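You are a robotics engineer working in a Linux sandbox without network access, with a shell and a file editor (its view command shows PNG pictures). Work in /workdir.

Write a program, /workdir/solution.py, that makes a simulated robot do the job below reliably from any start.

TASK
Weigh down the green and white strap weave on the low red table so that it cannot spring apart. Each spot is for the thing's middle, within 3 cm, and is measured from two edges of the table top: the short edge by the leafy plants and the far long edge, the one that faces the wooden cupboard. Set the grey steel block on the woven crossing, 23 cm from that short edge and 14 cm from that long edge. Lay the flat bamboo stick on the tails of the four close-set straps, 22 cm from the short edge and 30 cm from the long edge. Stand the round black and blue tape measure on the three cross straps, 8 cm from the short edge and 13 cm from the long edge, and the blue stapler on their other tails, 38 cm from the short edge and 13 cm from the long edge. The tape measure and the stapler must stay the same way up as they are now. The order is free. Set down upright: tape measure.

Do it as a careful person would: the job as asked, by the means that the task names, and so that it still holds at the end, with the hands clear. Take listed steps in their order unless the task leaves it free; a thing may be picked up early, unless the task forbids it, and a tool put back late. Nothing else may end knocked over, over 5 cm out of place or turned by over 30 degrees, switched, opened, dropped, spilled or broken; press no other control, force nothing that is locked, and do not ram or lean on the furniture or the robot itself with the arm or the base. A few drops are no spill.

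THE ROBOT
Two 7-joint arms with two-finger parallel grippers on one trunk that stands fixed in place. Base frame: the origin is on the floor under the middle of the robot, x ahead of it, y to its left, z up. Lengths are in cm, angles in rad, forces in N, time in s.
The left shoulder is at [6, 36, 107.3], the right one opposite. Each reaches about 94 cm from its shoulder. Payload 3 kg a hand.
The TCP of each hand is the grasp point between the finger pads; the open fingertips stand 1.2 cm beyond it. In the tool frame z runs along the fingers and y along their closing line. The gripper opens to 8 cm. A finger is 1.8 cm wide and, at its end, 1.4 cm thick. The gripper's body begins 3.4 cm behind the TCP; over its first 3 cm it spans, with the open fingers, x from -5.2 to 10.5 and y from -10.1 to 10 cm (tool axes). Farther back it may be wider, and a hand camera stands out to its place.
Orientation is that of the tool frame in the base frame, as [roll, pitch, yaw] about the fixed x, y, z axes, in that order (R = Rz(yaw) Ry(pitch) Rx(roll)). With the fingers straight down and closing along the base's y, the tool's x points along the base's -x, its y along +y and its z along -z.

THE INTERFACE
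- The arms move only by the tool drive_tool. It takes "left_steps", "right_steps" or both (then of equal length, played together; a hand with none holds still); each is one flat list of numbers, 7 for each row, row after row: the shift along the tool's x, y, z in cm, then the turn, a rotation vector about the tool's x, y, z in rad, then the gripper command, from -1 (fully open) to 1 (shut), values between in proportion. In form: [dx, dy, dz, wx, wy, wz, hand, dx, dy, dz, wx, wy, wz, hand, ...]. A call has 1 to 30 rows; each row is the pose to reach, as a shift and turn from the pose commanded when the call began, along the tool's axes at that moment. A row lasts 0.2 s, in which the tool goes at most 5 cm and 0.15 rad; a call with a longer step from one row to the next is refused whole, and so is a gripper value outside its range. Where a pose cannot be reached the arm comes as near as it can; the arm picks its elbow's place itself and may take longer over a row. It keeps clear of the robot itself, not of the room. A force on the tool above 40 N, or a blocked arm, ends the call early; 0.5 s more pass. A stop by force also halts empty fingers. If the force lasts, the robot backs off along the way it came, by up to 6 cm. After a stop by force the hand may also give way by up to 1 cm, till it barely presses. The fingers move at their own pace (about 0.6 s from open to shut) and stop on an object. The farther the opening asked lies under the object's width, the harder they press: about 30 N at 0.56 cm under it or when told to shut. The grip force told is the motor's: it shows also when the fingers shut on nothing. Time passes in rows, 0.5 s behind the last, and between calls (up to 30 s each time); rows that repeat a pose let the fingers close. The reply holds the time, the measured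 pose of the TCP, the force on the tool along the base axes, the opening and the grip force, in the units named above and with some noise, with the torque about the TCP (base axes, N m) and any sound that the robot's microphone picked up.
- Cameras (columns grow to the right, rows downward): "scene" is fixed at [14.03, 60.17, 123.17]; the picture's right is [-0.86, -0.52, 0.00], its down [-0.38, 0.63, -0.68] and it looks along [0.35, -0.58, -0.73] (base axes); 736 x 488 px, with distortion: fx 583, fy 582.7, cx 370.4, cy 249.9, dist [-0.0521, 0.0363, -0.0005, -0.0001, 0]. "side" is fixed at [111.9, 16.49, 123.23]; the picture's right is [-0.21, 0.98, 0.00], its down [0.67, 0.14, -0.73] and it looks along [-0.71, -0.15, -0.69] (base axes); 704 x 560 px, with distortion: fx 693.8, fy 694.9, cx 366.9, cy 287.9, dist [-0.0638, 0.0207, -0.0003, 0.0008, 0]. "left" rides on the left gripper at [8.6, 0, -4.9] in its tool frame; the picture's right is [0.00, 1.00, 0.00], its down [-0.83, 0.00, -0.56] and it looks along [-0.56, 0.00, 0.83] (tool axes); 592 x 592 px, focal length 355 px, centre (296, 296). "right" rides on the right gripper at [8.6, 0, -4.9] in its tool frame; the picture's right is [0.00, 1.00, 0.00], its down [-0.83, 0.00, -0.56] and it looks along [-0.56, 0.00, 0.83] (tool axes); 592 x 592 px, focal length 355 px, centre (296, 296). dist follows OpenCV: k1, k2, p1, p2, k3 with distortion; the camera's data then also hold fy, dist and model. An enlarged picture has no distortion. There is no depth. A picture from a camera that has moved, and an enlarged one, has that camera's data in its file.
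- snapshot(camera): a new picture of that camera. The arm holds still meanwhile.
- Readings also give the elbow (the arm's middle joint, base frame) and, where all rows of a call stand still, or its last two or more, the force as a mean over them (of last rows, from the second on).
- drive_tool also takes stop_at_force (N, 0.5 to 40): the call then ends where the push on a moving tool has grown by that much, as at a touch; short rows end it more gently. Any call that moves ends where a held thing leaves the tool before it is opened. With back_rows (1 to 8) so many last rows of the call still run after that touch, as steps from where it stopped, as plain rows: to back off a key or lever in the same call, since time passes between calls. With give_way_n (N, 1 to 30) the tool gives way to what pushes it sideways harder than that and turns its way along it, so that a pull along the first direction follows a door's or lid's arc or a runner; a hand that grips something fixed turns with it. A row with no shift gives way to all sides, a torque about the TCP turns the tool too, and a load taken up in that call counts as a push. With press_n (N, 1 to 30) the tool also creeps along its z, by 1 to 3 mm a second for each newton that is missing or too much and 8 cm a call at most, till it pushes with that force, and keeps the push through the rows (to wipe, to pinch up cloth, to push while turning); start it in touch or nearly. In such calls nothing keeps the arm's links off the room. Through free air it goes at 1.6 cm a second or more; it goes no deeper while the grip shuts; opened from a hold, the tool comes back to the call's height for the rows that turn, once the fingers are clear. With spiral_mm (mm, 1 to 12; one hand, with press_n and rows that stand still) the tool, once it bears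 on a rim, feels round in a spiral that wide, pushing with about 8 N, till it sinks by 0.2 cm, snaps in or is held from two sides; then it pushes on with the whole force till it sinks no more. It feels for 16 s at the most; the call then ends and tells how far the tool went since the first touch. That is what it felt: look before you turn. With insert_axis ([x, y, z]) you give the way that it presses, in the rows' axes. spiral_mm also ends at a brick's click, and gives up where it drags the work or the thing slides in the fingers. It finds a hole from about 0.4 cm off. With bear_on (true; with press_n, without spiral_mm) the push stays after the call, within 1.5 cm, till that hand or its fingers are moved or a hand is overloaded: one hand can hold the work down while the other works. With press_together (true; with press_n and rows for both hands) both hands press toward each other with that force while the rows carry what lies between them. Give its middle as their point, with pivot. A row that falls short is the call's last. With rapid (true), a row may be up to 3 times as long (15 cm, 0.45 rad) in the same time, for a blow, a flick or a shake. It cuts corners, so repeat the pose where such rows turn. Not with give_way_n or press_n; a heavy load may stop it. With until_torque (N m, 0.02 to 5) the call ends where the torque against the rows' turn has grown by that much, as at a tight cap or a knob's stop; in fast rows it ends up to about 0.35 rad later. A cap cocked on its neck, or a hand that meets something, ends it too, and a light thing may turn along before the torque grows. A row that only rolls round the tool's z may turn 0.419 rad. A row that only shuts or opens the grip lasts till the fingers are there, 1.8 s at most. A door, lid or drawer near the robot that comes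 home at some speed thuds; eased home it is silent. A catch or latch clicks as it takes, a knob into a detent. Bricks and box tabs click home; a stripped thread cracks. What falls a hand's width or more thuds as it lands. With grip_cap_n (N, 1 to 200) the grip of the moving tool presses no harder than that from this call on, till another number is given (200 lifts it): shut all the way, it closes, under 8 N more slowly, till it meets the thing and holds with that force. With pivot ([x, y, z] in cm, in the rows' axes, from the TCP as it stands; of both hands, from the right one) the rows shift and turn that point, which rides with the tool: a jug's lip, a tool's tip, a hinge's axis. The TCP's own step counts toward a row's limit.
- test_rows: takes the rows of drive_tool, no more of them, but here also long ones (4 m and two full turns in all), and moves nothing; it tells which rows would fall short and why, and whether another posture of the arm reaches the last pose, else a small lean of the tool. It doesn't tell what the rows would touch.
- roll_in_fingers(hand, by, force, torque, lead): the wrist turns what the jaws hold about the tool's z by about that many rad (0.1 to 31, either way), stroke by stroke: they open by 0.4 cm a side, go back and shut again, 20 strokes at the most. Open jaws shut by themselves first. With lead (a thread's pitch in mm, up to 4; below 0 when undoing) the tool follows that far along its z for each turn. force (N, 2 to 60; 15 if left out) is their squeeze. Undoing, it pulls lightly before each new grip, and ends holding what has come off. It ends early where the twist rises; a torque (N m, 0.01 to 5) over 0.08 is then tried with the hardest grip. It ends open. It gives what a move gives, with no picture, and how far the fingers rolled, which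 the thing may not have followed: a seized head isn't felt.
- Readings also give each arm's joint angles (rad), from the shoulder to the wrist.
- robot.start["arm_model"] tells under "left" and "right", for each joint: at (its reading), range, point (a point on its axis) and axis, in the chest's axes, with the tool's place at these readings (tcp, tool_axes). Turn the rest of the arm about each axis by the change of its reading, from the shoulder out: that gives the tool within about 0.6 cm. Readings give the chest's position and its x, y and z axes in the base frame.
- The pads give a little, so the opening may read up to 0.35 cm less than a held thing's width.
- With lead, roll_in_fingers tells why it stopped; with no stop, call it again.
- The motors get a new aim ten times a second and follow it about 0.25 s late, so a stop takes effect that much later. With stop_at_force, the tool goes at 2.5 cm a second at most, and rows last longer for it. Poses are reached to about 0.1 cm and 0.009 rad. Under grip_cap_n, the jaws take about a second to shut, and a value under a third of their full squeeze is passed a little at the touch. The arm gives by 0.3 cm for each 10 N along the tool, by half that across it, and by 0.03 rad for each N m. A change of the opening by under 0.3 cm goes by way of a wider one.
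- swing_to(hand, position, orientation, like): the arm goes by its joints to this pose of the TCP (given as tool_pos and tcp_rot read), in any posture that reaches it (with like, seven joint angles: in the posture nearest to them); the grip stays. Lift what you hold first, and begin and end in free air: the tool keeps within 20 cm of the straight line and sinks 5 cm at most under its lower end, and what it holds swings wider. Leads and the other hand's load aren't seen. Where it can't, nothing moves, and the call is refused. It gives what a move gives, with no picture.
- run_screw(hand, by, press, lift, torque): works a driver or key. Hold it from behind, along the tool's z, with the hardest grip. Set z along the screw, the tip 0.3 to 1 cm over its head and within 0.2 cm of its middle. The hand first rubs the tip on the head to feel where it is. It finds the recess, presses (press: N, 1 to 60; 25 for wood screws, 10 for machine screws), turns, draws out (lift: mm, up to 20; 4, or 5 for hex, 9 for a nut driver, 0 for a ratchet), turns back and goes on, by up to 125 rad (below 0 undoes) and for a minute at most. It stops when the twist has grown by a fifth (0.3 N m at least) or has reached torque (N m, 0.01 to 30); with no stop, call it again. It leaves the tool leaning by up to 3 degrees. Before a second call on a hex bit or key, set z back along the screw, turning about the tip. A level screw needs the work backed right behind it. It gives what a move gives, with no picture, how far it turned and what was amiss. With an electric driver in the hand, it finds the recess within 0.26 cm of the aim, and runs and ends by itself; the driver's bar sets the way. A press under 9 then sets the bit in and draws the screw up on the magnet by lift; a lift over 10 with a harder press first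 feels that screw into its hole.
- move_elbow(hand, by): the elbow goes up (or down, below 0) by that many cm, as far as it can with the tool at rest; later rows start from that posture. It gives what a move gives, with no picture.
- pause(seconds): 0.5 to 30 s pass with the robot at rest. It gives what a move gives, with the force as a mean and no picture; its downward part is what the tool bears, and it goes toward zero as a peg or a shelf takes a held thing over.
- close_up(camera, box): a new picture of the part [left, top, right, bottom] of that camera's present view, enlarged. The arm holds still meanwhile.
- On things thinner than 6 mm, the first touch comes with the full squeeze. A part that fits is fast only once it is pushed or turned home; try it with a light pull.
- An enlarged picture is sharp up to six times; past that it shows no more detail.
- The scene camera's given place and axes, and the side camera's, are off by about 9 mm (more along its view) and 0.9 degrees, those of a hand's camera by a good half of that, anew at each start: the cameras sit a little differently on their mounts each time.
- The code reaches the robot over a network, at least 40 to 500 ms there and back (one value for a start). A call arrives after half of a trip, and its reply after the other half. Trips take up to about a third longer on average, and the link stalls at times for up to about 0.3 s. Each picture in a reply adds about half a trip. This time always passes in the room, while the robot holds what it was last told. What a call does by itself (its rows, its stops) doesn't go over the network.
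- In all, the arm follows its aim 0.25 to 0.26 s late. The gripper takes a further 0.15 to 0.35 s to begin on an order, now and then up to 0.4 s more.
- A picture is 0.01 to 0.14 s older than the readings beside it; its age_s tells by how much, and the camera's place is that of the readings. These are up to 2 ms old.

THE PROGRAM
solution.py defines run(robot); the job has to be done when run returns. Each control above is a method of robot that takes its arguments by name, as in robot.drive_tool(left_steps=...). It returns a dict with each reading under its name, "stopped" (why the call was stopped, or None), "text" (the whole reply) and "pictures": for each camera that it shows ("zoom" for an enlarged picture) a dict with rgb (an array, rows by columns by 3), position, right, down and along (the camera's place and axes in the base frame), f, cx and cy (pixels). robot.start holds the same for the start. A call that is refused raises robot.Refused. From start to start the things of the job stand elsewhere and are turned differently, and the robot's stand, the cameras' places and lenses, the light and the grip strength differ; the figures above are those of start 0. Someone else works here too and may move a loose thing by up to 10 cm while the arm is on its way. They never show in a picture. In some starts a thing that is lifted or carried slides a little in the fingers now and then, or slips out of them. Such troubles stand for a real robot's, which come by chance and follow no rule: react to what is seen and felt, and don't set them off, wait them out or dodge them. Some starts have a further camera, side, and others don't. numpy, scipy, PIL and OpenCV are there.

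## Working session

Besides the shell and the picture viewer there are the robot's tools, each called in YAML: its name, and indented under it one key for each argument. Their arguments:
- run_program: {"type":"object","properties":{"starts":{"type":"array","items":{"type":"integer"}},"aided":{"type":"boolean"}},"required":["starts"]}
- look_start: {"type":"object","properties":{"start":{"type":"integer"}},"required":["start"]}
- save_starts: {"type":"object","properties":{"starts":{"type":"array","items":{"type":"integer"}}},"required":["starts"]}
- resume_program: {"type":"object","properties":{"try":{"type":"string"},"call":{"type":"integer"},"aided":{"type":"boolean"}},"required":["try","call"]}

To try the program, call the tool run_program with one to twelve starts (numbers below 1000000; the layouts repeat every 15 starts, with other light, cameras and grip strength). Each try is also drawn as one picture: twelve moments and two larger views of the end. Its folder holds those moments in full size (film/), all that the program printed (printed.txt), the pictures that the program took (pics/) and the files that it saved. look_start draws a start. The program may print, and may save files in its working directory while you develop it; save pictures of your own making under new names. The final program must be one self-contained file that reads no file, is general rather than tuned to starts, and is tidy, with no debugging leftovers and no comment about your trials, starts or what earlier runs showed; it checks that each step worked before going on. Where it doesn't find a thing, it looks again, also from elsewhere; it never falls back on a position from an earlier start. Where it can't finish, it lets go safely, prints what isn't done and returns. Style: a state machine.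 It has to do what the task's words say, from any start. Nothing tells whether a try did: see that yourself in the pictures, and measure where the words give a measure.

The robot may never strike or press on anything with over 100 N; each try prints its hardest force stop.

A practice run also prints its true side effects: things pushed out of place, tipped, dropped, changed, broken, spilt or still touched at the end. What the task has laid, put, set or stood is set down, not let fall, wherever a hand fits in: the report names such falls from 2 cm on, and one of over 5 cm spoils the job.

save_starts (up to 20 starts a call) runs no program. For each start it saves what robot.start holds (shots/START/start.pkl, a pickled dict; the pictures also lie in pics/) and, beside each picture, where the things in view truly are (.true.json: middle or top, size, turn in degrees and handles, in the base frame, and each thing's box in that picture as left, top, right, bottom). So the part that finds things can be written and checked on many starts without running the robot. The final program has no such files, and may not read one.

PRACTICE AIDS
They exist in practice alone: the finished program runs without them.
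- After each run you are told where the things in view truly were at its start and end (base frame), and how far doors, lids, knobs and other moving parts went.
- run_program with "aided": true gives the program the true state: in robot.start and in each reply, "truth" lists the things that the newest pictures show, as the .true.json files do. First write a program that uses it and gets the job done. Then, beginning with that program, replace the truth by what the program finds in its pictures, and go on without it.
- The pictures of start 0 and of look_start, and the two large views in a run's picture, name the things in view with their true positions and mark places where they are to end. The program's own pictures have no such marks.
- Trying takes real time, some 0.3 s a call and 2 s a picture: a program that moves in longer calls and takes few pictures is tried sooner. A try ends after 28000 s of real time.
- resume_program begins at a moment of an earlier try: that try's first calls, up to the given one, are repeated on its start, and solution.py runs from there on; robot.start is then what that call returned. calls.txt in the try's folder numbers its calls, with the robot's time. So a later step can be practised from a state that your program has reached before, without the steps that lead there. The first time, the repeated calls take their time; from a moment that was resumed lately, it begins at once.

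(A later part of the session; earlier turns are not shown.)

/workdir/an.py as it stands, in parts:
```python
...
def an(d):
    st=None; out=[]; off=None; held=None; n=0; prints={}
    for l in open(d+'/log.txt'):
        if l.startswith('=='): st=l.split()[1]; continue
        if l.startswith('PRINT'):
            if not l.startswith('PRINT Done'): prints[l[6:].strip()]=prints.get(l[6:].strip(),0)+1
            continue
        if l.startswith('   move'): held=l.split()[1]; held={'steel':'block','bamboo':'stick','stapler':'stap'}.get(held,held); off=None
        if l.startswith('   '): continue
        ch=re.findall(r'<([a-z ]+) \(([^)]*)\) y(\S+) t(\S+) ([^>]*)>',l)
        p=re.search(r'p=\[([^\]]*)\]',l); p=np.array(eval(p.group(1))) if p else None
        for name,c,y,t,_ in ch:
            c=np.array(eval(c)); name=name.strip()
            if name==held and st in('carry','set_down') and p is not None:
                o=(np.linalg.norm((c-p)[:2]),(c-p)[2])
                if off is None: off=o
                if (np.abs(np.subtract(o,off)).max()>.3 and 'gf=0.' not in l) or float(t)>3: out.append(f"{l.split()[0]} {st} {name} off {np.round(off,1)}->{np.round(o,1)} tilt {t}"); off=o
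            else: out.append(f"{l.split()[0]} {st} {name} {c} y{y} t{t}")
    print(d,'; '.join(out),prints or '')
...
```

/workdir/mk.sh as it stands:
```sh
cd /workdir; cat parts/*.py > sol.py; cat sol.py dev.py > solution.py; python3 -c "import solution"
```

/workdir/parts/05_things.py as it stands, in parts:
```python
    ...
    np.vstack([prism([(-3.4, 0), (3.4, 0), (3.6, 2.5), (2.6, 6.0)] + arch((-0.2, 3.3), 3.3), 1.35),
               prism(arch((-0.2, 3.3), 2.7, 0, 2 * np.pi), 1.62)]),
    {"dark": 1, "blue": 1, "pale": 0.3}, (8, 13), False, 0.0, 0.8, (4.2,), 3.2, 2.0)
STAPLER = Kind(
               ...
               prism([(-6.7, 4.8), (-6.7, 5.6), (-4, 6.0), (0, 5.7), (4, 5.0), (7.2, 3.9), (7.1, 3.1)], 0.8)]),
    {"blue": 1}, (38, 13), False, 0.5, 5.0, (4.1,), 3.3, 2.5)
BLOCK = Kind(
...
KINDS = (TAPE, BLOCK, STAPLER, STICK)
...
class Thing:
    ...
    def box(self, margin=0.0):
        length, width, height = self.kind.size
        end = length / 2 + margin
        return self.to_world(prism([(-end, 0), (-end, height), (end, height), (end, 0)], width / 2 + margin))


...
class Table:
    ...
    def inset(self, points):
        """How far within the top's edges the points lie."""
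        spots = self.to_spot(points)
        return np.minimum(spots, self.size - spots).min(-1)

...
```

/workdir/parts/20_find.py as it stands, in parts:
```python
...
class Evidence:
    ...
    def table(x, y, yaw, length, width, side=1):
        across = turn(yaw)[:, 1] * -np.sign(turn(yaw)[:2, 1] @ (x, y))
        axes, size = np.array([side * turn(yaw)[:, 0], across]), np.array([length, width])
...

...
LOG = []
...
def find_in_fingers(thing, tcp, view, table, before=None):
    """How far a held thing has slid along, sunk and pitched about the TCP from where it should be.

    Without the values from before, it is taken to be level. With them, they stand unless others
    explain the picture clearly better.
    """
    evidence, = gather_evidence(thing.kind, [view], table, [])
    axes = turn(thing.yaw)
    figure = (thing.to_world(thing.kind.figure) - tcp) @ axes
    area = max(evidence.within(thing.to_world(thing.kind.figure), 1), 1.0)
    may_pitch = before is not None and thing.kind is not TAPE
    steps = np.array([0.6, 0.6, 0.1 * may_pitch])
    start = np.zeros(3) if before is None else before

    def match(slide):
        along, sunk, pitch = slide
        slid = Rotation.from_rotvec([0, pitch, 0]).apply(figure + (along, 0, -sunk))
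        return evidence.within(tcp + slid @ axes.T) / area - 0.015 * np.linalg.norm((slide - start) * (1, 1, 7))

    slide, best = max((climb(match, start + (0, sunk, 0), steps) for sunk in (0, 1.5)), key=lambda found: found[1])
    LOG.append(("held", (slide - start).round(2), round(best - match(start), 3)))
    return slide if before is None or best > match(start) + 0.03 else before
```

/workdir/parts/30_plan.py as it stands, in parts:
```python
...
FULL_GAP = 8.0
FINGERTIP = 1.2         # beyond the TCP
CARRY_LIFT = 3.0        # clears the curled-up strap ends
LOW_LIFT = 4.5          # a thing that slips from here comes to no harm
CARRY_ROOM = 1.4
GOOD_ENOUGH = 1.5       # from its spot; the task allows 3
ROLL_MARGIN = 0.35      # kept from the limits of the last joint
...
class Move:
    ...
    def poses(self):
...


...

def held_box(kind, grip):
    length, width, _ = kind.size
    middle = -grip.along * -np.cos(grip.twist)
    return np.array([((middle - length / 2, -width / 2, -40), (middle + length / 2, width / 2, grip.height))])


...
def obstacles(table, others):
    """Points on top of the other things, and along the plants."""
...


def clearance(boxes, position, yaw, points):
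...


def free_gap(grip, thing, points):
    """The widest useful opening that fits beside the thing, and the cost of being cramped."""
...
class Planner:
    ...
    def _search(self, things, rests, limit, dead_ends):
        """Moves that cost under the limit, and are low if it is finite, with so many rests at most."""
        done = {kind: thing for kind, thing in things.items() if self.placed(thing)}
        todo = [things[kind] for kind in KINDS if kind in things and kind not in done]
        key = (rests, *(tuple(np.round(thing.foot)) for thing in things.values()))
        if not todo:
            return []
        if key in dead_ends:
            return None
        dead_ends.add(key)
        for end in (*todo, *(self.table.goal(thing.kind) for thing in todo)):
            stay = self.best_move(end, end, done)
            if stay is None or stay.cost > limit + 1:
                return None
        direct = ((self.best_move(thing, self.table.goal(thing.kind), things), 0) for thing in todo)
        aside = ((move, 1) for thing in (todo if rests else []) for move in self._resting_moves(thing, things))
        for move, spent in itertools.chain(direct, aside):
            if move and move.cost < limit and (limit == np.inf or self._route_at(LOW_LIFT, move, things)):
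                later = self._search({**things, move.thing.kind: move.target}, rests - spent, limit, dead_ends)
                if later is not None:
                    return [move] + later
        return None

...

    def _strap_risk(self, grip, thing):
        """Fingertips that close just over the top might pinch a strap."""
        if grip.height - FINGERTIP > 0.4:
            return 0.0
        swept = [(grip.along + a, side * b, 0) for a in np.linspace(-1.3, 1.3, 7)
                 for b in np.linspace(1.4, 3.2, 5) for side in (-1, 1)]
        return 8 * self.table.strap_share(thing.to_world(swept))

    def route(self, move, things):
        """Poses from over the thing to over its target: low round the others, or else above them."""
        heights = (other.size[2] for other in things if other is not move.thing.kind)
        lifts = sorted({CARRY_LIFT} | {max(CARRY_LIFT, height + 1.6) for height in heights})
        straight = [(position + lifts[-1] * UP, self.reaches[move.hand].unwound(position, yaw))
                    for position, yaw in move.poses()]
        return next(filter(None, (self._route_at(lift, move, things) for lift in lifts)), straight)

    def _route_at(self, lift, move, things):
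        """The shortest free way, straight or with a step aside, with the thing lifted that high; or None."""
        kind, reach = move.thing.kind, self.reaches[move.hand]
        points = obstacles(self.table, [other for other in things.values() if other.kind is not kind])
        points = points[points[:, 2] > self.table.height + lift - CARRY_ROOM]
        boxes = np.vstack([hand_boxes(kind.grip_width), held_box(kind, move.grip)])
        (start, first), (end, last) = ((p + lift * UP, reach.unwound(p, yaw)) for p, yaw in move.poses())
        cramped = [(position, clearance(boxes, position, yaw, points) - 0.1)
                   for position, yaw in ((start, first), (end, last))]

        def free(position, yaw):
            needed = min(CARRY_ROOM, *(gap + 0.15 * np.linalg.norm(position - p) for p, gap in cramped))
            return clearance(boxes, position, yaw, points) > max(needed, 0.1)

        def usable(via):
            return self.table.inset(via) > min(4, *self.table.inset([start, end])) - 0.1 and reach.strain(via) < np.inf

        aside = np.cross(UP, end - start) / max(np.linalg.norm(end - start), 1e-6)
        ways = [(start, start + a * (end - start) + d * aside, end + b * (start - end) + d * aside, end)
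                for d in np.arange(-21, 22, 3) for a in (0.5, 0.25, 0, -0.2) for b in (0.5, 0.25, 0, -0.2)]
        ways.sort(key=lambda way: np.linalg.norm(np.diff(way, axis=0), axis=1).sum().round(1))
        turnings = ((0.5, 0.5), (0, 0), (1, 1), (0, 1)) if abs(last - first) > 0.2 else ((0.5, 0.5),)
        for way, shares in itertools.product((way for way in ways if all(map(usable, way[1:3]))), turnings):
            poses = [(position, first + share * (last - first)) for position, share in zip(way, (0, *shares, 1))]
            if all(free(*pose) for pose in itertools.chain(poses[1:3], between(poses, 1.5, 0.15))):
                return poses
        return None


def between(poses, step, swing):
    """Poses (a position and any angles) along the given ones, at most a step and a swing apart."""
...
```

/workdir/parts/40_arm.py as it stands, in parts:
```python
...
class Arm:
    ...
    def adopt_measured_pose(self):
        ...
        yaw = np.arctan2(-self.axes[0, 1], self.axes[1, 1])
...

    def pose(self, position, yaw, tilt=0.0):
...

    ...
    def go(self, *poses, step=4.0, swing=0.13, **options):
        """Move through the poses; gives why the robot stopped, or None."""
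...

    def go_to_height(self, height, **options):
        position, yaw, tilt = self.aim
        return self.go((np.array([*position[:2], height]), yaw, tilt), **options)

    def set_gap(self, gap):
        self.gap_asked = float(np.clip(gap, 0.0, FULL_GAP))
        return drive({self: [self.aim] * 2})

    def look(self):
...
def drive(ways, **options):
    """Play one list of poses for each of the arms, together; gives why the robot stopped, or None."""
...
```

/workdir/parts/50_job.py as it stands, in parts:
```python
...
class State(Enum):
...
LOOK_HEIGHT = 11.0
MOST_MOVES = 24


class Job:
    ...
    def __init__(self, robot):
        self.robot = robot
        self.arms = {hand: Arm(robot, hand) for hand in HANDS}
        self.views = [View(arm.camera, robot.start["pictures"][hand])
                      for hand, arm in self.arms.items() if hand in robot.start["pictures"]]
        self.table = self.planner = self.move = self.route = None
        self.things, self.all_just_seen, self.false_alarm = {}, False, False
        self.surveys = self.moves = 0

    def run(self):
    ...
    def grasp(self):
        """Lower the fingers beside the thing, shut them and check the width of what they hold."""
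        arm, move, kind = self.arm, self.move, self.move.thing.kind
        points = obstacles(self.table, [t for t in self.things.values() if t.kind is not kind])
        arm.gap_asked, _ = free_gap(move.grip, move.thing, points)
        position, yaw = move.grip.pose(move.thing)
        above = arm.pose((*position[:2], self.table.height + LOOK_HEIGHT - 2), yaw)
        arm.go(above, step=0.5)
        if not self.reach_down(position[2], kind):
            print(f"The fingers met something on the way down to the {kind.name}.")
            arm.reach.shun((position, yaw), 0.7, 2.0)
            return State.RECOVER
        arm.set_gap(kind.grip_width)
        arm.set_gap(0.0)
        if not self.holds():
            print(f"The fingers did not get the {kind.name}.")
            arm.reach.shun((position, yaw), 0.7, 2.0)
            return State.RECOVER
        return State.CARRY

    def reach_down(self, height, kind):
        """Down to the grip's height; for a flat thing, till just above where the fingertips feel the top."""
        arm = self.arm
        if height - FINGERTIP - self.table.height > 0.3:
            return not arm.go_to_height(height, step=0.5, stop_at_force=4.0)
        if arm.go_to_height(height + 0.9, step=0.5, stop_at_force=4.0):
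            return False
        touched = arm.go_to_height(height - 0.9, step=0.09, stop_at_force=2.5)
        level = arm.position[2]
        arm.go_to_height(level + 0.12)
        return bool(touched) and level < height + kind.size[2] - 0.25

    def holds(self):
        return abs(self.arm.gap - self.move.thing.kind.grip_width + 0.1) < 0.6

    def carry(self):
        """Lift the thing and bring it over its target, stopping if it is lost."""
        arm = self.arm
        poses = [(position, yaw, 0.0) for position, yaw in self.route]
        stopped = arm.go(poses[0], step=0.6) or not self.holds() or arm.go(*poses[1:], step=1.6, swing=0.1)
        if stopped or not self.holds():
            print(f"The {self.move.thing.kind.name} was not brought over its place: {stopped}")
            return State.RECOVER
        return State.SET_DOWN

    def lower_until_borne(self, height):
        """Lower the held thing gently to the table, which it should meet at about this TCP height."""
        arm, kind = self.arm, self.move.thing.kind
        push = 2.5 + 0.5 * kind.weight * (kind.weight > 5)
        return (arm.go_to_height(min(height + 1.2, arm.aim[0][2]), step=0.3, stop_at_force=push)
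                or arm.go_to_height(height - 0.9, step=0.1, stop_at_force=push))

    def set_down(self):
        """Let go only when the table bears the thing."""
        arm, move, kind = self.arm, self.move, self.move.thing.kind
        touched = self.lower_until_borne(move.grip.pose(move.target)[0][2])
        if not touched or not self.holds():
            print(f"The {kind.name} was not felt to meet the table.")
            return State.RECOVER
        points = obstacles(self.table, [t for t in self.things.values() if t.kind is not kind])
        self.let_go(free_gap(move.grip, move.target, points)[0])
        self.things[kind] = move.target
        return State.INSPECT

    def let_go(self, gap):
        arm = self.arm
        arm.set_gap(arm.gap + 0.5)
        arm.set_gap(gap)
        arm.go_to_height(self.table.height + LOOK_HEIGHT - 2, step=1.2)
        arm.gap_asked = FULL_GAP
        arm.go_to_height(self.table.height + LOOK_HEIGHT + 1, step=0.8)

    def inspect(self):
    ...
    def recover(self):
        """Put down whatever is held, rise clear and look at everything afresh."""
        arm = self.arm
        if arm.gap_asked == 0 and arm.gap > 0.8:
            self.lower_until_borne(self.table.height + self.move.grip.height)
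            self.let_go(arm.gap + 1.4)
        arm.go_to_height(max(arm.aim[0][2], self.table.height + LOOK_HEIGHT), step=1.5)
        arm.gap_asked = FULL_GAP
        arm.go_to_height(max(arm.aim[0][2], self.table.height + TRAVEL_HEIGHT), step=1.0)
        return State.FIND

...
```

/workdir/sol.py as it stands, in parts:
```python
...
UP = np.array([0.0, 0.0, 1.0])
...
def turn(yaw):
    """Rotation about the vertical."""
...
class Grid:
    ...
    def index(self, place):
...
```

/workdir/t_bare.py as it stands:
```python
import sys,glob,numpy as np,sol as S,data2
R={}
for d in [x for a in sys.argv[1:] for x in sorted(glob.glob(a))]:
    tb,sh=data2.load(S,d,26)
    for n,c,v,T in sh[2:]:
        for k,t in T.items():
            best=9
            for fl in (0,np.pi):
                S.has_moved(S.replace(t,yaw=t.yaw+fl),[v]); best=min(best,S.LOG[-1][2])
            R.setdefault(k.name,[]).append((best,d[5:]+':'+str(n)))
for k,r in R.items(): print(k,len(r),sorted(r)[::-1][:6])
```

```bash
cd /workdir && python3 - <<'E'
def sub(f,a,b):
    s=open(f).read(); assert s.count(a)==1,(f,a,s.count(a)); open(f,'w').write(s.replace(a,b))
f='parts/20_find.py'
sub(f,'''    Without the values from before, it is taken to be level. With them, they stand unless others
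    explain the picture clearly better.
''','''    Just taken, it is level; later, the values from then are kept to as far as the picture allows.
''')
sub(f,"    return slide if before is None or best > match(start) + 0.03 else before\n","    return slide\n")
f='parts/05_things.py'
sub(f,"2.7, 0, 2 * np.pi), 1.62)","2.7, 0, 2 * np.pi), 1.68)")
sub(f,"(4.2,), 3.2, 2.0)","(4.0,), 3.2, 2.5)")
sub(f,"(4.1,), 3.3, 2.5)","(4.1,), 3.45, 2.5)")
f='parts/30_plan.py'
sub(f,'''CARRY_LIFT = 3.0        # clears the curled-up strap ends
LOW_LIFT = 4.5          # a thing that slips from here comes to no harm
CARRY_ROOM = 1.4
''','''CARRY_LIFT = 4.2        # well clear of the curled-up strap ends, yet a harmless fall
CARRY_ROOM = 1.4
SLIDE_ROOM = 2.5        # kept free under a carried thing where a way allows it
''')
sub(f,'''def held_box(kind, grip):
''','''def held_box(kind, grip, below=0.0):
''')
sub(f,'''    middle = -grip.along * -np.cos(grip.twist)
    return np.array([((middle - length / 2, -width / 2, -40), (middle + length / 2, width / 2, grip.height))])
''','''    middle, bottom = grip.along * np.cos(grip.twist), grip.height + below
    return np.array([((middle - length / 2, -width / 2, -40), (middle + length / 2, width / 2, bottom))])
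''')
sub(f,"self._route_at(LOW_LIFT, move, things)","self._route_at(CARRY_LIFT, 0.0, move, things)")
sub(f,'''        return next(filter(None, (self._route_at(lift, move, things) for lift in lifts)), straight)

    def _route_at(self, lift, move, things):
''','''        tries = [(CARRY_LIFT, SLIDE_ROOM)] + [(lift, 0.0) for lift in lifts]
        return next(filter(None, (self._route_at(*each, move, things) for each in tries)), straight)

    def _route_at(self, lift, below, move, things):
''')
sub(f,"self.table.height + lift - CARRY_ROOM]","self.table.height + lift - below - CARRY_ROOM]")
sub(f,"held_box(kind, move.grip)])","held_box(kind, move.grip, below)])")
sub(f,'''    def _strap_risk(self''','''    def has_room(self, rest, grip, things):
        """Whether a held thing can be set down there and taken up again."""
        points = obstacles(self.table, [other for other in things.values() if other.kind is not rest.kind])
        return (self.table.inset(rest.box()).min() > 1.5 and free_gap(grip, rest, points)[0] is not None
                and clearance(held_box(rest.kind, grip), *grip.pose(rest), points) > 1.0)

    def _strap_risk(self''')
f='parts/40_arm.py'
sub(f,'''        self.gap_asked = float(np.clip(gap, 0.0, FULL_GAP))
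        return drive({self: [self.aim] * 2})
''','''        """Open or shut the fingers, going on once if the robot cuts that short."""
        self.gap_asked = float(np.clip(gap, 0.0, FULL_GAP))
        if drive({self: [self.aim] * 2}):
            drive({self: [self.aim] * 2})
''')
sub(f,'''    def go_to_height(''','''    def go_exactly(self, pose):
        """Move there, and then take out what the arm is still off by."""
        self.go(pose, step=0.6)
        self.adopt_measured_pose()
        self.go(pose, pose, step=0.6)

    def go_to_height(''')
f='parts/50_job.py'
sub(f,"MOST_MOVES = 24\n","""MOST_SAG = 0.8          # of a held thing, before it is taken afresh
MOST_REGRIPS = 4        # of each thing
MOST_MOVES = 36


@dataclass
class Load:
    \"\"\"The thing in the fingers.\"\"\"
    seat: np.ndarray        # how it sat when it was taken
    stages: list            # of its way, each a list of poses
    sunk: float = 0.0       # in the fingers since then
    sag: float = 0.0        # the same of its lower end
""")
sub(f,"self.table = self.planner = self.move = self.route = None","self.table = self.planner = self.move = self.route = self.load = None")
sub(f,"        self.surveys = self.moves = 0\n","        self.surveys, self.moves, self.regrips = 0, 0, dict.fromkeys(KINDS, 0)\n")
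sub(f,'''        above = arm.pose((*position[:2], self.table.height + LOOK_HEIGHT - 2), yaw)
        arm.go(above, step=0.5)
''','''        arm.go_exactly(arm.pose((*position[:2], self.table.height + LOOK_HEIGHT - 2), yaw))
''')
s=open(f).read()
i=s.index('        return State.CARRY\n\n    def reach_down'); j=s.index('    def reach_down')
s=s[:i]+'''        poses = [(position, yaw, 0.0) for position, yaw in self.route]
        lift, way = list(between([arm.aim, poses[0]], 0.6, 0.1)), list(between(poses, 1.5, 0.1))
        self.load = Load(self.look_at_load(), [lift] + [way[i:i + 8] for i in range(0, len(way), 8)])
        return State.CARRY

'''+s[j:]
i=s.index('    def holds(self)'); j=s.index('    def let_go')
s=s[:i]+'''    def holds(self):
        width = self.move.thing.kind.grip_width
        return 0.55 * width < self.arm.gap < width + 0.6

    def held_thing(self):
        """Where the held thing would be, had it not slid."""
        grip = self.move.grip
        yaw = self.arm.aim[1] - grip.twist
        return Thing(self.move.thing.kind, self.arm.position - turn(yaw) @ (grip.along, 0, grip.height), yaw)

    def look_at_load(self, before=None):
        return find_in_fingers(self.held_thing(), self.arm.position, self.arm.look(), self.table, before)

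    def carry(self):
        """Take the thing a stage further and see how it sits; one that has slid is set down to be taken afresh."""
        arm, load, kind = self.arm, self.load, self.move.thing.kind
        stage = [(position + 0.8 * load.sunk * UP, *angles) for position, *angles in load.stages.pop(0)]
        stopped = arm.go(*stage, step=1.6, swing=0.1)
        if not self.holds():
            print(f"The {kind.name} slipped out of the fingers.")
            return State.RECOVER
        _, sunk, pitch = self.look_at_load(load.seat) - load.seat
        load.sunk = max(sunk, 0.0)
        load.sag = max(sunk + (kind.size[0] / 2 + abs(self.move.grip.along)) * abs(np.sin(pitch)), 0.0)
        if not load.stages:
            return State.SET_DOWN
        held = self.held_thing()
        rest = replace(held, foot=np.array([*held.foot[:2], self.table.height]))
        if (stopped or load.sag > MOST_SAG) and self.regrips[kind] < MOST_REGRIPS and (
                np.linalg.norm(rest.foot - self.move.thing.foot) < 0.8
                or self.planner.has_room(rest, self.move.grip, self.things)):
            print(f"The {kind.name} has slid in the fingers; setting it down to take it afresh.")
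            self.regrips[kind] += 1
            self.move = replace(self.move, target=rest)
            return State.SET_DOWN
        return State.CARRY

    def lower_until_borne(self):
        """Lower the held thing gently till the table pushes back; gives whether it did."""
        arm, kind = self.arm, self.move.thing.kind
        height, sag = self.table.height + self.move.grip.height, self.load.sag if self.load else 0.0
        push = 2.5 + 0.5 * kind.weight * (kind.weight > 5)
        return bool(arm.go_to_height(min(height + sag + 1.2, arm.aim[0][2]), step=0.3, stop_at_force=push)
                    or arm.go_to_height(height - 0.9, step=0.1, stop_at_force=push))

    def set_down(self):
        """Let go only when the table bears the thing."""
        arm, move, load, kind = self.arm, self.move, self.load, self.move.thing.kind
        position, yaw = move.grip.pose(move.target)
        arm.go_exactly(arm.pose((*position[:2], arm.aim[0][2]), yaw))
        if not (self.holds() and self.lower_until_borne() and self.holds()):
            print(f"The {kind.name} was not felt to meet the table.")
            return State.RECOVER
        if min(load.sag - load.sunk, arm.position[2] - position[2]) > 0.7:
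            arm.go_to_height(position[2] + load.sunk, step=0.1, stop_at_force=7.0)
        points = obstacles(self.table, [t for t in self.things.values() if t.kind is not kind])
        self.let_go(free_gap(move.grip, move.target, points)[0] or arm.gap + 1.0)
        self.things[kind] = move.target
        return State.INSPECT

'''+s[j:]
s=s.replace("self.lower_until_borne(self.table.height + self.move.grip.height)","self.lower_until_borne()")
s=s.replace('''        arm.set_gap(arm.gap + 0.5)
''','''        self.load = None
        arm.set_gap(arm.gap + 0.5)
''')
open(f,'w').write(s)
s=open('an.py').read()
s=s.replace("        if l.startswith('   '): continue","""        m=re.search(r"held', \\(\\[([^\\]]*)\\]",l)
        if m and st=='carry':
            a=eval(m.group(1)); sag=a[1]+abs(a[2])*{'tape':3.6,'block':6,'stap':8,'stick':9}[held]
            if sag>.55: out.append(f'saw {held} {a}')
        if l.startswith('   '): continue""").replace("            else: out.append(f\"{l.split()[0]} {st} {name} {c} y{y} t{t}\")","            elif not(st=='grasp' and name==held and float(t)<3 and 'gap=8' not in l) : out.append(f\"{l.split()[0]} {st} {name} {c} y{y} t{t}\")")
open('an.py','w').write(s)
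s=open('t_bare.py').read()
s=s.replace("best=min(best,S.LOG[-1][2])","best=min(best,S.LOG[-1][2] if S.LOG[-1][3]>.5 else -1)").replace("data2.load(S,d,26)","data2.load(S,d,22)")
open('t_bare.py','w').write(s)
E
sh mk.sh; python3 t_bare.py 'runs/007_start[1356]' 'runs/008*'; python3 t_close.py 'runs/008*' | grep min; python3 t_plan.py | sed -n '2,3p;7,9p'
```

```text
steel block 232 [(-0.92, '008_start9:93'), (-0.92, '008_start13:12'), (-0.92, '008_start12:8'), (-0.92, '007_start3:32'), (-0.92, '007_start1:28'), (-0.93, '008_start9:87')]
bamboo stick 232 [(-0.94, '008_start7:25'), (-0.96, '008_start12:94'), (-0.96, '007_start5:72'), (-0.96, '007_start5:69'), (-0.96, '007_start3:6'), (-0.97, '008_start7:31')]
tape measure 232 [(-0.64, '007_start6:85'), (-0.67, '007_start5:12'), (-0.68, '007_start1:12'), (-0.69, '008_start11:12'), (-0.72, '007_start1:29'), (-0.73, '008_start13:12')]
stapler 232 [(-0.88, '007_start1:69'), (-0.91, '008_start9:74'), (-0.92, '008_start8:76'), (-0.93, '008_start8:11'), (-0.94, '008_start14:73'), (-0.95, '008_start14:92')]
steel block 18 min fill/lead/seen [0.9  1.09 0.82] max err [0.18 0.53 5.9 ] rms [0.09 0.14 1.5 ]
stapler 19 min fill/lead/seen [0.92 1.76 0.99] max err [0.18 0.17 1.68] rms [0.09 0.06 0.6 ]
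tape measure 16 min fill/lead/seen [0.94 1.27 0.99] max err [0.19 0.11 1.74] rms [0.11 0.05 1.03]
bamboo stick 17 min fill/lead/seen [0.87 1.82 0.93] max err [0.21 0.08 0.48] rms [0.09 0.03 0.26]
1 True 13.6 measu:r,a0.0,c3.1,z4,L34 stick:r,a0.0,c0.2,z4,L14 stapl*:l,a0.5,c0.7,z4,L9 block:r,a0.0,c0.1,z4,L26 stapl:l,a0.5,c0.3,z4,L28
2 True 4.5 stick:r,a0.0,c0.2,z4,L17 stapl*:l,a0.5,c1.4,z4,L30 measu:r,a0.0,c0.6,z4,L51 block:r,a0.0,c0.7,z4,L22 stapl:l,a0.5,c0.4,z4,L20
6 True 31.2 stapl:l,a0.5,c1.4,z4,L16 measu*:l,a0.0,c0.7,z4,L10 stick:r,a-4.0,c0.8,z4,L18 measu:r,a0.0,c0.3,z4,L20 block*:l,a0.0,c0.2,z4,L32 block:r,a0.0,c0.2,z4,L6
7 True 1.9 measu:r,a0.0,c0.6,z4,L41 stick:l,a6.0,c0.9,z4,L15 stapl:r,a0.5,c0.7,z4,L19 block:l,a0.0,c0.2,z4,L45
8 True 5.5 stick:r,a0.0,c0.2,z4,L12 stapl*:l,a3.0,c2.2,z4,L40 measu:r,a0.0,c0.6,z4,L37 block:r,a0.0,c0.1,z4,L44 stapl:l,a0.5,c0.3,z4,L8
```

```bash
cd /workdir && sed -i 's/(4.0,), 3.2, 2.5)/(4.0, 4.5), 3.2, 2.5)/' parts/05_things.py && sh mk.sh && python3 t_close.py 'runs/008*' | sed -n '1,4p'
```

```text
steel block 18 min fill/lead/seen [0.9  1.09 0.82] max err [0.18 0.53 5.9 ] rms [0.09 0.14 1.5 ]
     008_start9:93 [ 0.9   1.75  1.    0.02 -0.11  0.41]
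     008_start11:66 [ 0.99  1.09  1.    0.18  0.08 -0.25]
     008_start11:51 [ 0.92  1.36  0.84  0.17 -0.53 -5.9 ]
```

run_program:
  starts: [12,16,19,20,21,23]
  aided: true

```text
start 12: the program ran to its end; ended at 250 s after 132 calls; force stops 0; side effects: none; picture: runs/011_start12/film.png
truly, at the start (base frame, cm): steel weight middle [68.4, 2.2, 53.2], turned 90.0 degrees; red table top top [50.0, -5.0, 52.0], turned 88.0 degrees; bamboo packing stick middle [30.2, -28.7, 52.4], turned 90.0 degrees; tape measure middle [46.6, 11.0, 55.3], turned 90.0 degrees; stapler middle [31.5, 10.3, 53.6], turned 90.0 degrees; spare strap on the red table middle [44.5, 4.7, 52.1]; far cross strap on the red table middle [56.8, -18.8, 52.2]; second long strap on the red table middle [53.7, -15.8, 52.1]; near cross strap on the red table middle [63.0, -12.9, 52.3]; first long strap on the red table middle [57.6, -16.9, 52.1]; fourth long strap on the red table middle [56.1, -11.5, 52.1]; third long strap on the red table middle [59.2, -13.3, 52.6]; low table middle [50.0, -5.0, 26.0], turned 88.0 degrees; middle cross strap on the red table middle [59.8, -15.7, 52.1]; stapler arm middle [31.5, 10.5, 56.1], turned to -0.0 degrees (shut 0.0, open 9.0)
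truly, at the end (base frame, cm): steel weight middle [57.3, -13.5, 53.4], turned 89.0 degrees; red table top top [50.0, -5.0, 52.0], turned 88.0 degrees; bamboo packing stick middle [41.3, -14.0, 52.5], turned 89.0 degrees; tape measure middle [58.3, -28.6, 55.4], turned -1.0 degrees; stapler middle [58.8, 1.5, 53.7], turned -2.0 degrees; far cross strap on the red table middle [56.8, -18.8, 52.1]; stapler arm middle [59.0, 1.5, 56.2], turned to -0.0 degrees (shut 0.0, open 9.0); second long strap on the red table middle [53.7, -15.8, 52.1]; spare strap on the red table middle [44.5, 4.7, 52.1]; first long strap on the red table middle [57.6, -16.9, 52.0]; middle cross strap on the red table middle [59.8, -15.7, 52.1]; third long strap on the red table middle [59.2, -13.4, 52.4]; fourth long strap on the red table middle [56.1, -11.5, 52.0]; near cross strap on the red table middle [63.0, -12.9, 52.3]; low table middle [50.0, -5.0, 26.0], turned 88.0 degrees
truly, parts that move: stapler arm turns from 0 (shut) to 9 (open) degrees: -0 at the start, -0 to -0 on the way, -0 at the end
Done: the tape measure is 0.5 cm from its spot.
Done: the steel block is 0.2 cm from its spot.
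Done: the stapler is 0.2 cm from its spot.
Done: the bamboo stick is 0.1 cm from its spot.

start 16: the program ran to its end; ended at 274 s after 179 calls; force stops 0; side effects: none; picture: runs/011_start16/film.png
truly, at the start (base frame, cm): steel weight middle [47.9, 8.2, 53.3], turned 90.0 degrees; red table top top [55.0, -5.0, 52.0], turned 88.0 degrees; bamboo packing stick middle [44.0, -28.0, 52.4], turned 90.0 degrees; tape measure middle [53.1, 3.6, 55.4], turned 90.0 degrees; stapler middle [38.8, 15.8, 53.6], turned 90.0 degrees; second long strap on the red table middle [58.7, -15.8, 52.1]; far cross strap on the red table middle [61.8, -18.8, 52.2]; first long strap on the red table middle [62.6, -16.9, 52.1]; fourth long strap on the red table middle [61.1, -11.5, 52.1]; middle cross strap on the red table middle [64.8, -15.7, 52.1]; third long strap on the red table middle [64.2, -13.3, 52.6]; near cross strap on the red table middle [68.0, -12.9, 52.3]; stapler arm middle [38.8, 16.0, 56.1], turned to -0.0 degrees (shut 0.0, open 9.0); low table middle [55.0, -5.0, 26.0], turned 88.0 degrees; spare strap on the red table middle [49.5, 4.7, 52.1]
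truly, at the end (base frame, cm): steel weight middle [62.3, -13.6, 53.4], turned 89.0 degrees; red table top top [55.0, -5.0, 52.0], turned 88.0 degrees; bamboo packing stick middle [46.4, -14.0, 52.5], turned 89.0 degrees; tape measure middle [63.1, -28.7, 55.4], turned -1.0 degrees; stapler middle [63.9, 1.2, 53.7], turned 179.0 degrees; stapler arm middle [63.7, 1.2, 56.2], turned to -0.0 degrees (shut 0.0, open 9.0); far cross strap on the red table middle [61.8, -18.8, 52.1]; second long strap on the red table middle [58.6, -15.8, 52.1]; spare strap on the red table middle [49.5, 4.7, 52.1]; first long strap on the red table middle [62.6, -16.9, 52.0]; middle cross strap on the red table middle [64.8, -15.7, 52.1]; third long strap on the red table middle [64.2, -13.3, 52.4]; fourth long strap on the red table middle [61.1, -11.5, 52.0]; near cross strap on the red table middle [68.0, -12.9, 52.3]; low table middle [55.0, -5.0, 26.0], turned 88.0 degrees
truly, parts that move: stapler arm turns from 0 (shut) to 9 (open) degrees: -0 at the start, -0 to -0 on the way, -0 at the end
The tape measure has slid in the fingers; setting it down to take it afresh.
Done: the tape measure is 0.2 cm from its spot.
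Done: the steel block is 0.1 cm from its spot.
Done: the stapler is 0.3 cm from its spot.
Done: the bamboo stick is 0.2 cm from its spot.

start 19: the program ran to its end; ended at 221 s after 153 calls; force stops 0; side effects: none; picture: runs/011_start19/film.png
truly, at the start (base frame, cm): steel weight middle [54.7, 21.5, 53.2], turned 90.0 degrees; red table top top [55.0, -5.0, 52.0], turned 88.0 degrees; bamboo packing stick middle [35.6, -12.8, 52.4], turned 90.0 degrees; tape measure middle [46.9, 3.7, 55.4], turned 90.0 degrees; stapler middle [56.3, 6.3, 53.7], turned 90.0 degrees; far cross strap on the red table middle [61.8, -18.8, 52.2]; second long strap on the red table middle [58.7, -15.8, 52.1]; first long strap on the red table middle [62.6, -16.9, 52.1]; middle cross strap on the red table middle [64.8, -15.7, 52.1]; third long strap on the red table middle [64.2, -13.3, 52.6]; fourth long strap on the red table middle [61.1, -11.5, 52.1]; stapler arm middle [56.3, 6.5, 56.2], turned to -0.0 degrees (shut 0.0, open 9.0); near cross strap on the red table middle [68.0, -12.9, 52.3]; low table middle [55.0, -5.0, 26.0], turned 88.0 degrees; spare strap on the red table middle [49.5, 4.7, 52.1]
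truly, at the end (base frame, cm): steel weight middle [62.4, -13.6, 53.4], turned 89.0 degrees; red table top top [55.0, -5.0, 52.0], turned 88.0 degrees; bamboo packing stick middle [46.3, -14.4, 52.5], turned 89.0 degrees; tape measure middle [63.0, -28.5, 55.4], turned -1.0 degrees; stapler middle [64.0, 1.5, 53.7], turned 178.0 degrees; stapler arm middle [63.8, 1.5, 56.2], turned to -0.0 degrees (shut 0.0, open 9.0); far cross strap on the red table middle [61.8, -18.8, 52.1]; second long strap on the red table middle [58.7, -15.8, 52.1]; spare strap on the red table middle [49.4, 4.7, 52.1]; first long strap on the red table middle [62.6, -17.0, 52.0]; middle cross strap on the red table middle [64.8, -15.7, 52.1]; third long strap on the red table middle [64.2, -13.4, 52.4]; fourth long strap on the red table middle [61.1, -11.5, 52.0]; near cross strap on the red table middle [68.0, -12.9, 52.3]; low table middle [55.0, -5.0, 26.0], turned 88.0 degrees
truly, parts that move: stapler arm turns from 0 (shut) to 9 (open) degrees: -0 at the start, -0 to -0 on the way, -0 at the end
Done: the tape measure is 0.2 cm from its spot.
Done: the steel block is 0.0 cm from its spot.
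Done: the stapler is 0.2 cm from its spot.
Done: the bamboo stick is 0.5 cm from its spot.

start 20: the program ran to its end; ended at 218 s after 133 calls; force stops 0; side effects: none; picture: runs/011_start20/film.png
truly, at the start (base frame, cm): steel weight middle [49.6, 14.0, 53.2], turned 90.0 degrees; red table top top [55.0, -5.0, 52.0], turned 88.0 degrees; bamboo packing stick middle [36.8, -22.6, 52.4], turned 91.0 degrees; tape measure middle [53.4, 1.2, 55.4], turned 90.0 degrees; stapler middle [44.3, 20.9, 53.6], turned 90.0 degrees; second long strap on the red table middle [58.7, -15.8, 52.1]; far cross strap on the red table middle [61.8, -18.8, 52.2]; first long strap on the red table middle [62.6, -16.9, 52.1]; middle cross strap on the red table middle [64.8, -15.7, 52.1]; fourth long strap on the red table middle [61.1, -11.5, 52.1]; stapler arm middle [44.3, 21.1, 56.1], turned to -0.0 degrees (shut 0.0, open 9.0); third long strap on the red table middle [64.2, -13.3, 52.6]; near cross strap on the red table middle [68.0, -12.9, 52.3]; low table middle [55.0, -5.0, 26.0], turned 88.0 degrees; spare strap on the red table middle [49.5, 4.7, 52.1]
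truly, at the end (base frame, cm): steel weight middle [62.5, -13.7, 53.4], turned 88.0 degrees; red table top top [55.0, -5.0, 52.0], turned 88.0 degrees; bamboo packing stick middle [46.4, -14.0, 52.5], turned 89.0 degrees; tape measure middle [63.1, -28.8, 55.4], turned -2.0 degrees; stapler middle [64.0, 1.4, 53.7], turned 178.0 degrees; stapler arm middle [63.9, 1.4, 56.2], turned to -0.0 degrees (shut 0.0, open 9.0); far cross strap on the red table middle [61.8, -18.8, 52.1]; second long strap on the red table middle [58.7, -15.8, 52.1]; spare strap on the red table middle [49.4, 4.7, 52.1]; first long strap on the red table middle [62.6, -16.9, 52.0]; middle cross strap on the red table middle [64.8, -15.7, 52.1]; third long strap on the red table middle [64.2, -13.3, 52.4]; fourth long strap on the red table middle [61.1, -11.5, 52.0]; near cross strap on the red table middle [68.0, -12.9, 52.3]; low table middle [55.0, -5.0, 26.0], turned 88.0 degrees
truly, parts that move: stapler arm turns from 0 (shut) to 9 (open) degrees: -0 at the start, -0 to -0 on the way, -0 at the end
Done: the tape measure is 0.2 cm from its spot.
Done: the steel block is 0.2 cm from its spot.
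Done: the stapler is 0.2 cm from its spot.
Done: the bamboo stick is 0.3 cm from its spot.

start 21: the program ran to its end; ended at 323 s after 202 calls; force stops 0; side effects: none; picture: runs/011_start21/film.png
truly, at the start (base frame, cm): steel weight middle [57.1, 15.8, 53.3], turned 90.0 degrees; red table top top [55.0, 0.0, 52.0], turned 88.0 degrees; bamboo packing stick middle [56.3, -22.4, 52.3], turned 90.0 degrees; tape measure middle [45.8, -0.3, 55.3], turned 90.0 degrees; stapler middle [50.6, 14.0, 53.6], turned 90.0 degrees; stapler arm middle [50.6, 14.2, 56.2], turned to -0.0 degrees (shut 0.0, open 9.0); second long strap on the red table middle [58.7, -10.8, 52.1]; spare strap on the red table middle [49.5, 9.7, 52.1]; far cross strap on the red table middle [61.8, -13.8, 52.2]; first long strap on the red table middle [62.6, -11.9, 52.1]; middle cross strap on the red table middle [64.8, -10.7, 52.1]; fourth long strap on the red table middle [61.1, -6.6, 52.1]; third long strap on the red table middle [64.2, -8.4, 52.6]; near cross strap on the red table middle [68.0, -7.9, 52.3]; low table middle [55.0, 0.0, 26.0], turned 88.0 degrees
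truly, at the end (base frame, cm): steel weight middle [62.6, -8.4, 53.4], turned 88.0 degrees; red table top top [55.0, 0.0, 52.0], turned 88.0 degrees; bamboo packing stick middle [46.4, -9.2, 52.5], turned 88.0 degrees; tape measure middle [63.1, -23.4, 55.4], turned 178.0 degrees; stapler middle [64.1, 6.2, 53.7], turned 178.0 degrees; stapler arm middle [64.0, 6.2, 56.2], turned to -0.0 degrees (shut 0.0, open 9.0); far cross strap on the red table middle [61.8, -13.8, 52.1]; second long strap on the red table middle [58.7, -10.8, 52.1]; spare strap on the red table middle [49.5, 9.7, 52.1]; first long strap on the red table middle [62.7, -12.0, 52.0]; middle cross strap on the red table middle [64.8, -10.7, 52.1]; third long strap on the red table middle [64.3, -8.4, 52.4]; fourth long strap on the red table middle [61.2, -6.6, 52.0]; near cross strap on the red table middle [68.0, -7.9, 52.3]; low table middle [55.0, 0.0, 26.0], turned 88.0 degrees
truly, parts that move: stapler arm turns from 0 (shut) to 9 (open) degrees: -0 at the start, -0 to -0 on the way, -0 at the end
The bamboo stick has slid in the fingers; setting it down to take it afresh.
Done: the tape measure is 0.3 cm from its spot.
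Done: the steel block is 0.2 cm from its spot.
Done: the stapler is 0.1 cm from its spot.
Done: the bamboo stick is 0.2 cm from its spot.

start 23: the program ran to its end; ended at 312 s after 165 calls; force stops 0; side effects: none; picture: runs/011_start23/film.png
truly, at the start (base frame, cm): steel weight middle [38.3, 22.8, 53.2], turned 90.0 degrees; red table top top [55.0, -5.0, 52.0], turned 88.0 degrees; bamboo packing stick middle [44.8, -26.2, 52.4], turned 90.0 degrees; tape measure middle [48.0, 3.6, 55.4], turned 90.0 degrees; stapler middle [43.0, 6.6, 53.6], turned 90.0 degrees; spare strap on the red table middle [49.5, 4.7, 52.1]; stapler arm middle [43.0, 6.8, 56.2], turned to -0.0 degrees (shut 0.0, open 9.0); far cross strap on the red table middle [61.8, -18.8, 52.2]; second long strap on the red table middle [58.7, -15.8, 52.1]; first long strap on the red table middle [62.6, -16.9, 52.1]; middle cross strap on the red table middle [64.8, -15.7, 52.1]; fourth long strap on the red table middle [61.1, -11.5, 52.1]; low table middle [55.0, -5.0, 26.0], turned 88.0 degrees; third long strap on the red table middle [64.2, -13.3, 52.6]; near cross strap on the red table middle [68.0, -12.9, 52.3]
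truly, at the end (base frame, cm): steel weight middle [62.4, -13.6, 53.4], turned 88.0 degrees; red table top top [55.0, -5.0, 52.0], turned 88.0 degrees; bamboo packing stick middle [46.5, -13.7, 52.5], turned 88.0 degrees; tape measure middle [63.1, -28.9, 55.4], turned -1.0 degrees; stapler middle [64.0, 1.3, 53.7], turned 179.0 degrees; stapler arm middle [63.9, 1.3, 56.2], turned to -0.0 degrees (shut 0.0, open 9.0); far cross strap on the red table middle [61.8, -18.8, 52.1]; second long strap on the red table middle [58.6, -15.8, 52.1]; spare strap on the red table middle [49.5, 4.7, 52.1]; first long strap on the red table middle [62.6, -17.0, 52.0]; middle cross strap on the red table middle [64.8, -15.7, 52.1]; third long strap on the red table middle [64.2, -13.4, 52.4]; fourth long strap on the red table middle [61.1, -11.6, 52.0]; near cross strap on the red table middle [68.0, -12.9, 52.3]; low table middle [55.0, -5.0, 26.0], turned 88.0 degrees
truly, parts that move: stapler arm turns from 0 (shut) to 9 (open) degrees: -0 at the start, -0 to -0 on the way, -0 at the end
Done: the tape measure is 0.3 cm from its spot.
Done: the steel block is 0.1 cm from its spot.
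Done: the stapler is 0.2 cm from its spot.
Done: the bamboo stick is 0.4 cm from its spot.
```

```bash
cd /workdir; python3 an.py 'runs/011*'
```

```text
runs/011_start12  
runs/011_start16 saw tape (-0.25, 1.29, 0.0) {'The tape measure has slid in the fingers; setting it down to take it afresh.': 1}
runs/011_start19  
runs/011_start20 saw stap (-0.27, 0.0, 0.07); saw stap (-0.32, -0.16, 0.09); saw stick (0.46, 0.29, 0.03) 
runs/011_start21 saw stick (0.2, 0.41, 0.06) {'The bamboo stick has slid in the fingers; setting it down to take it afresh.': 1}
runs/011_start23  
```

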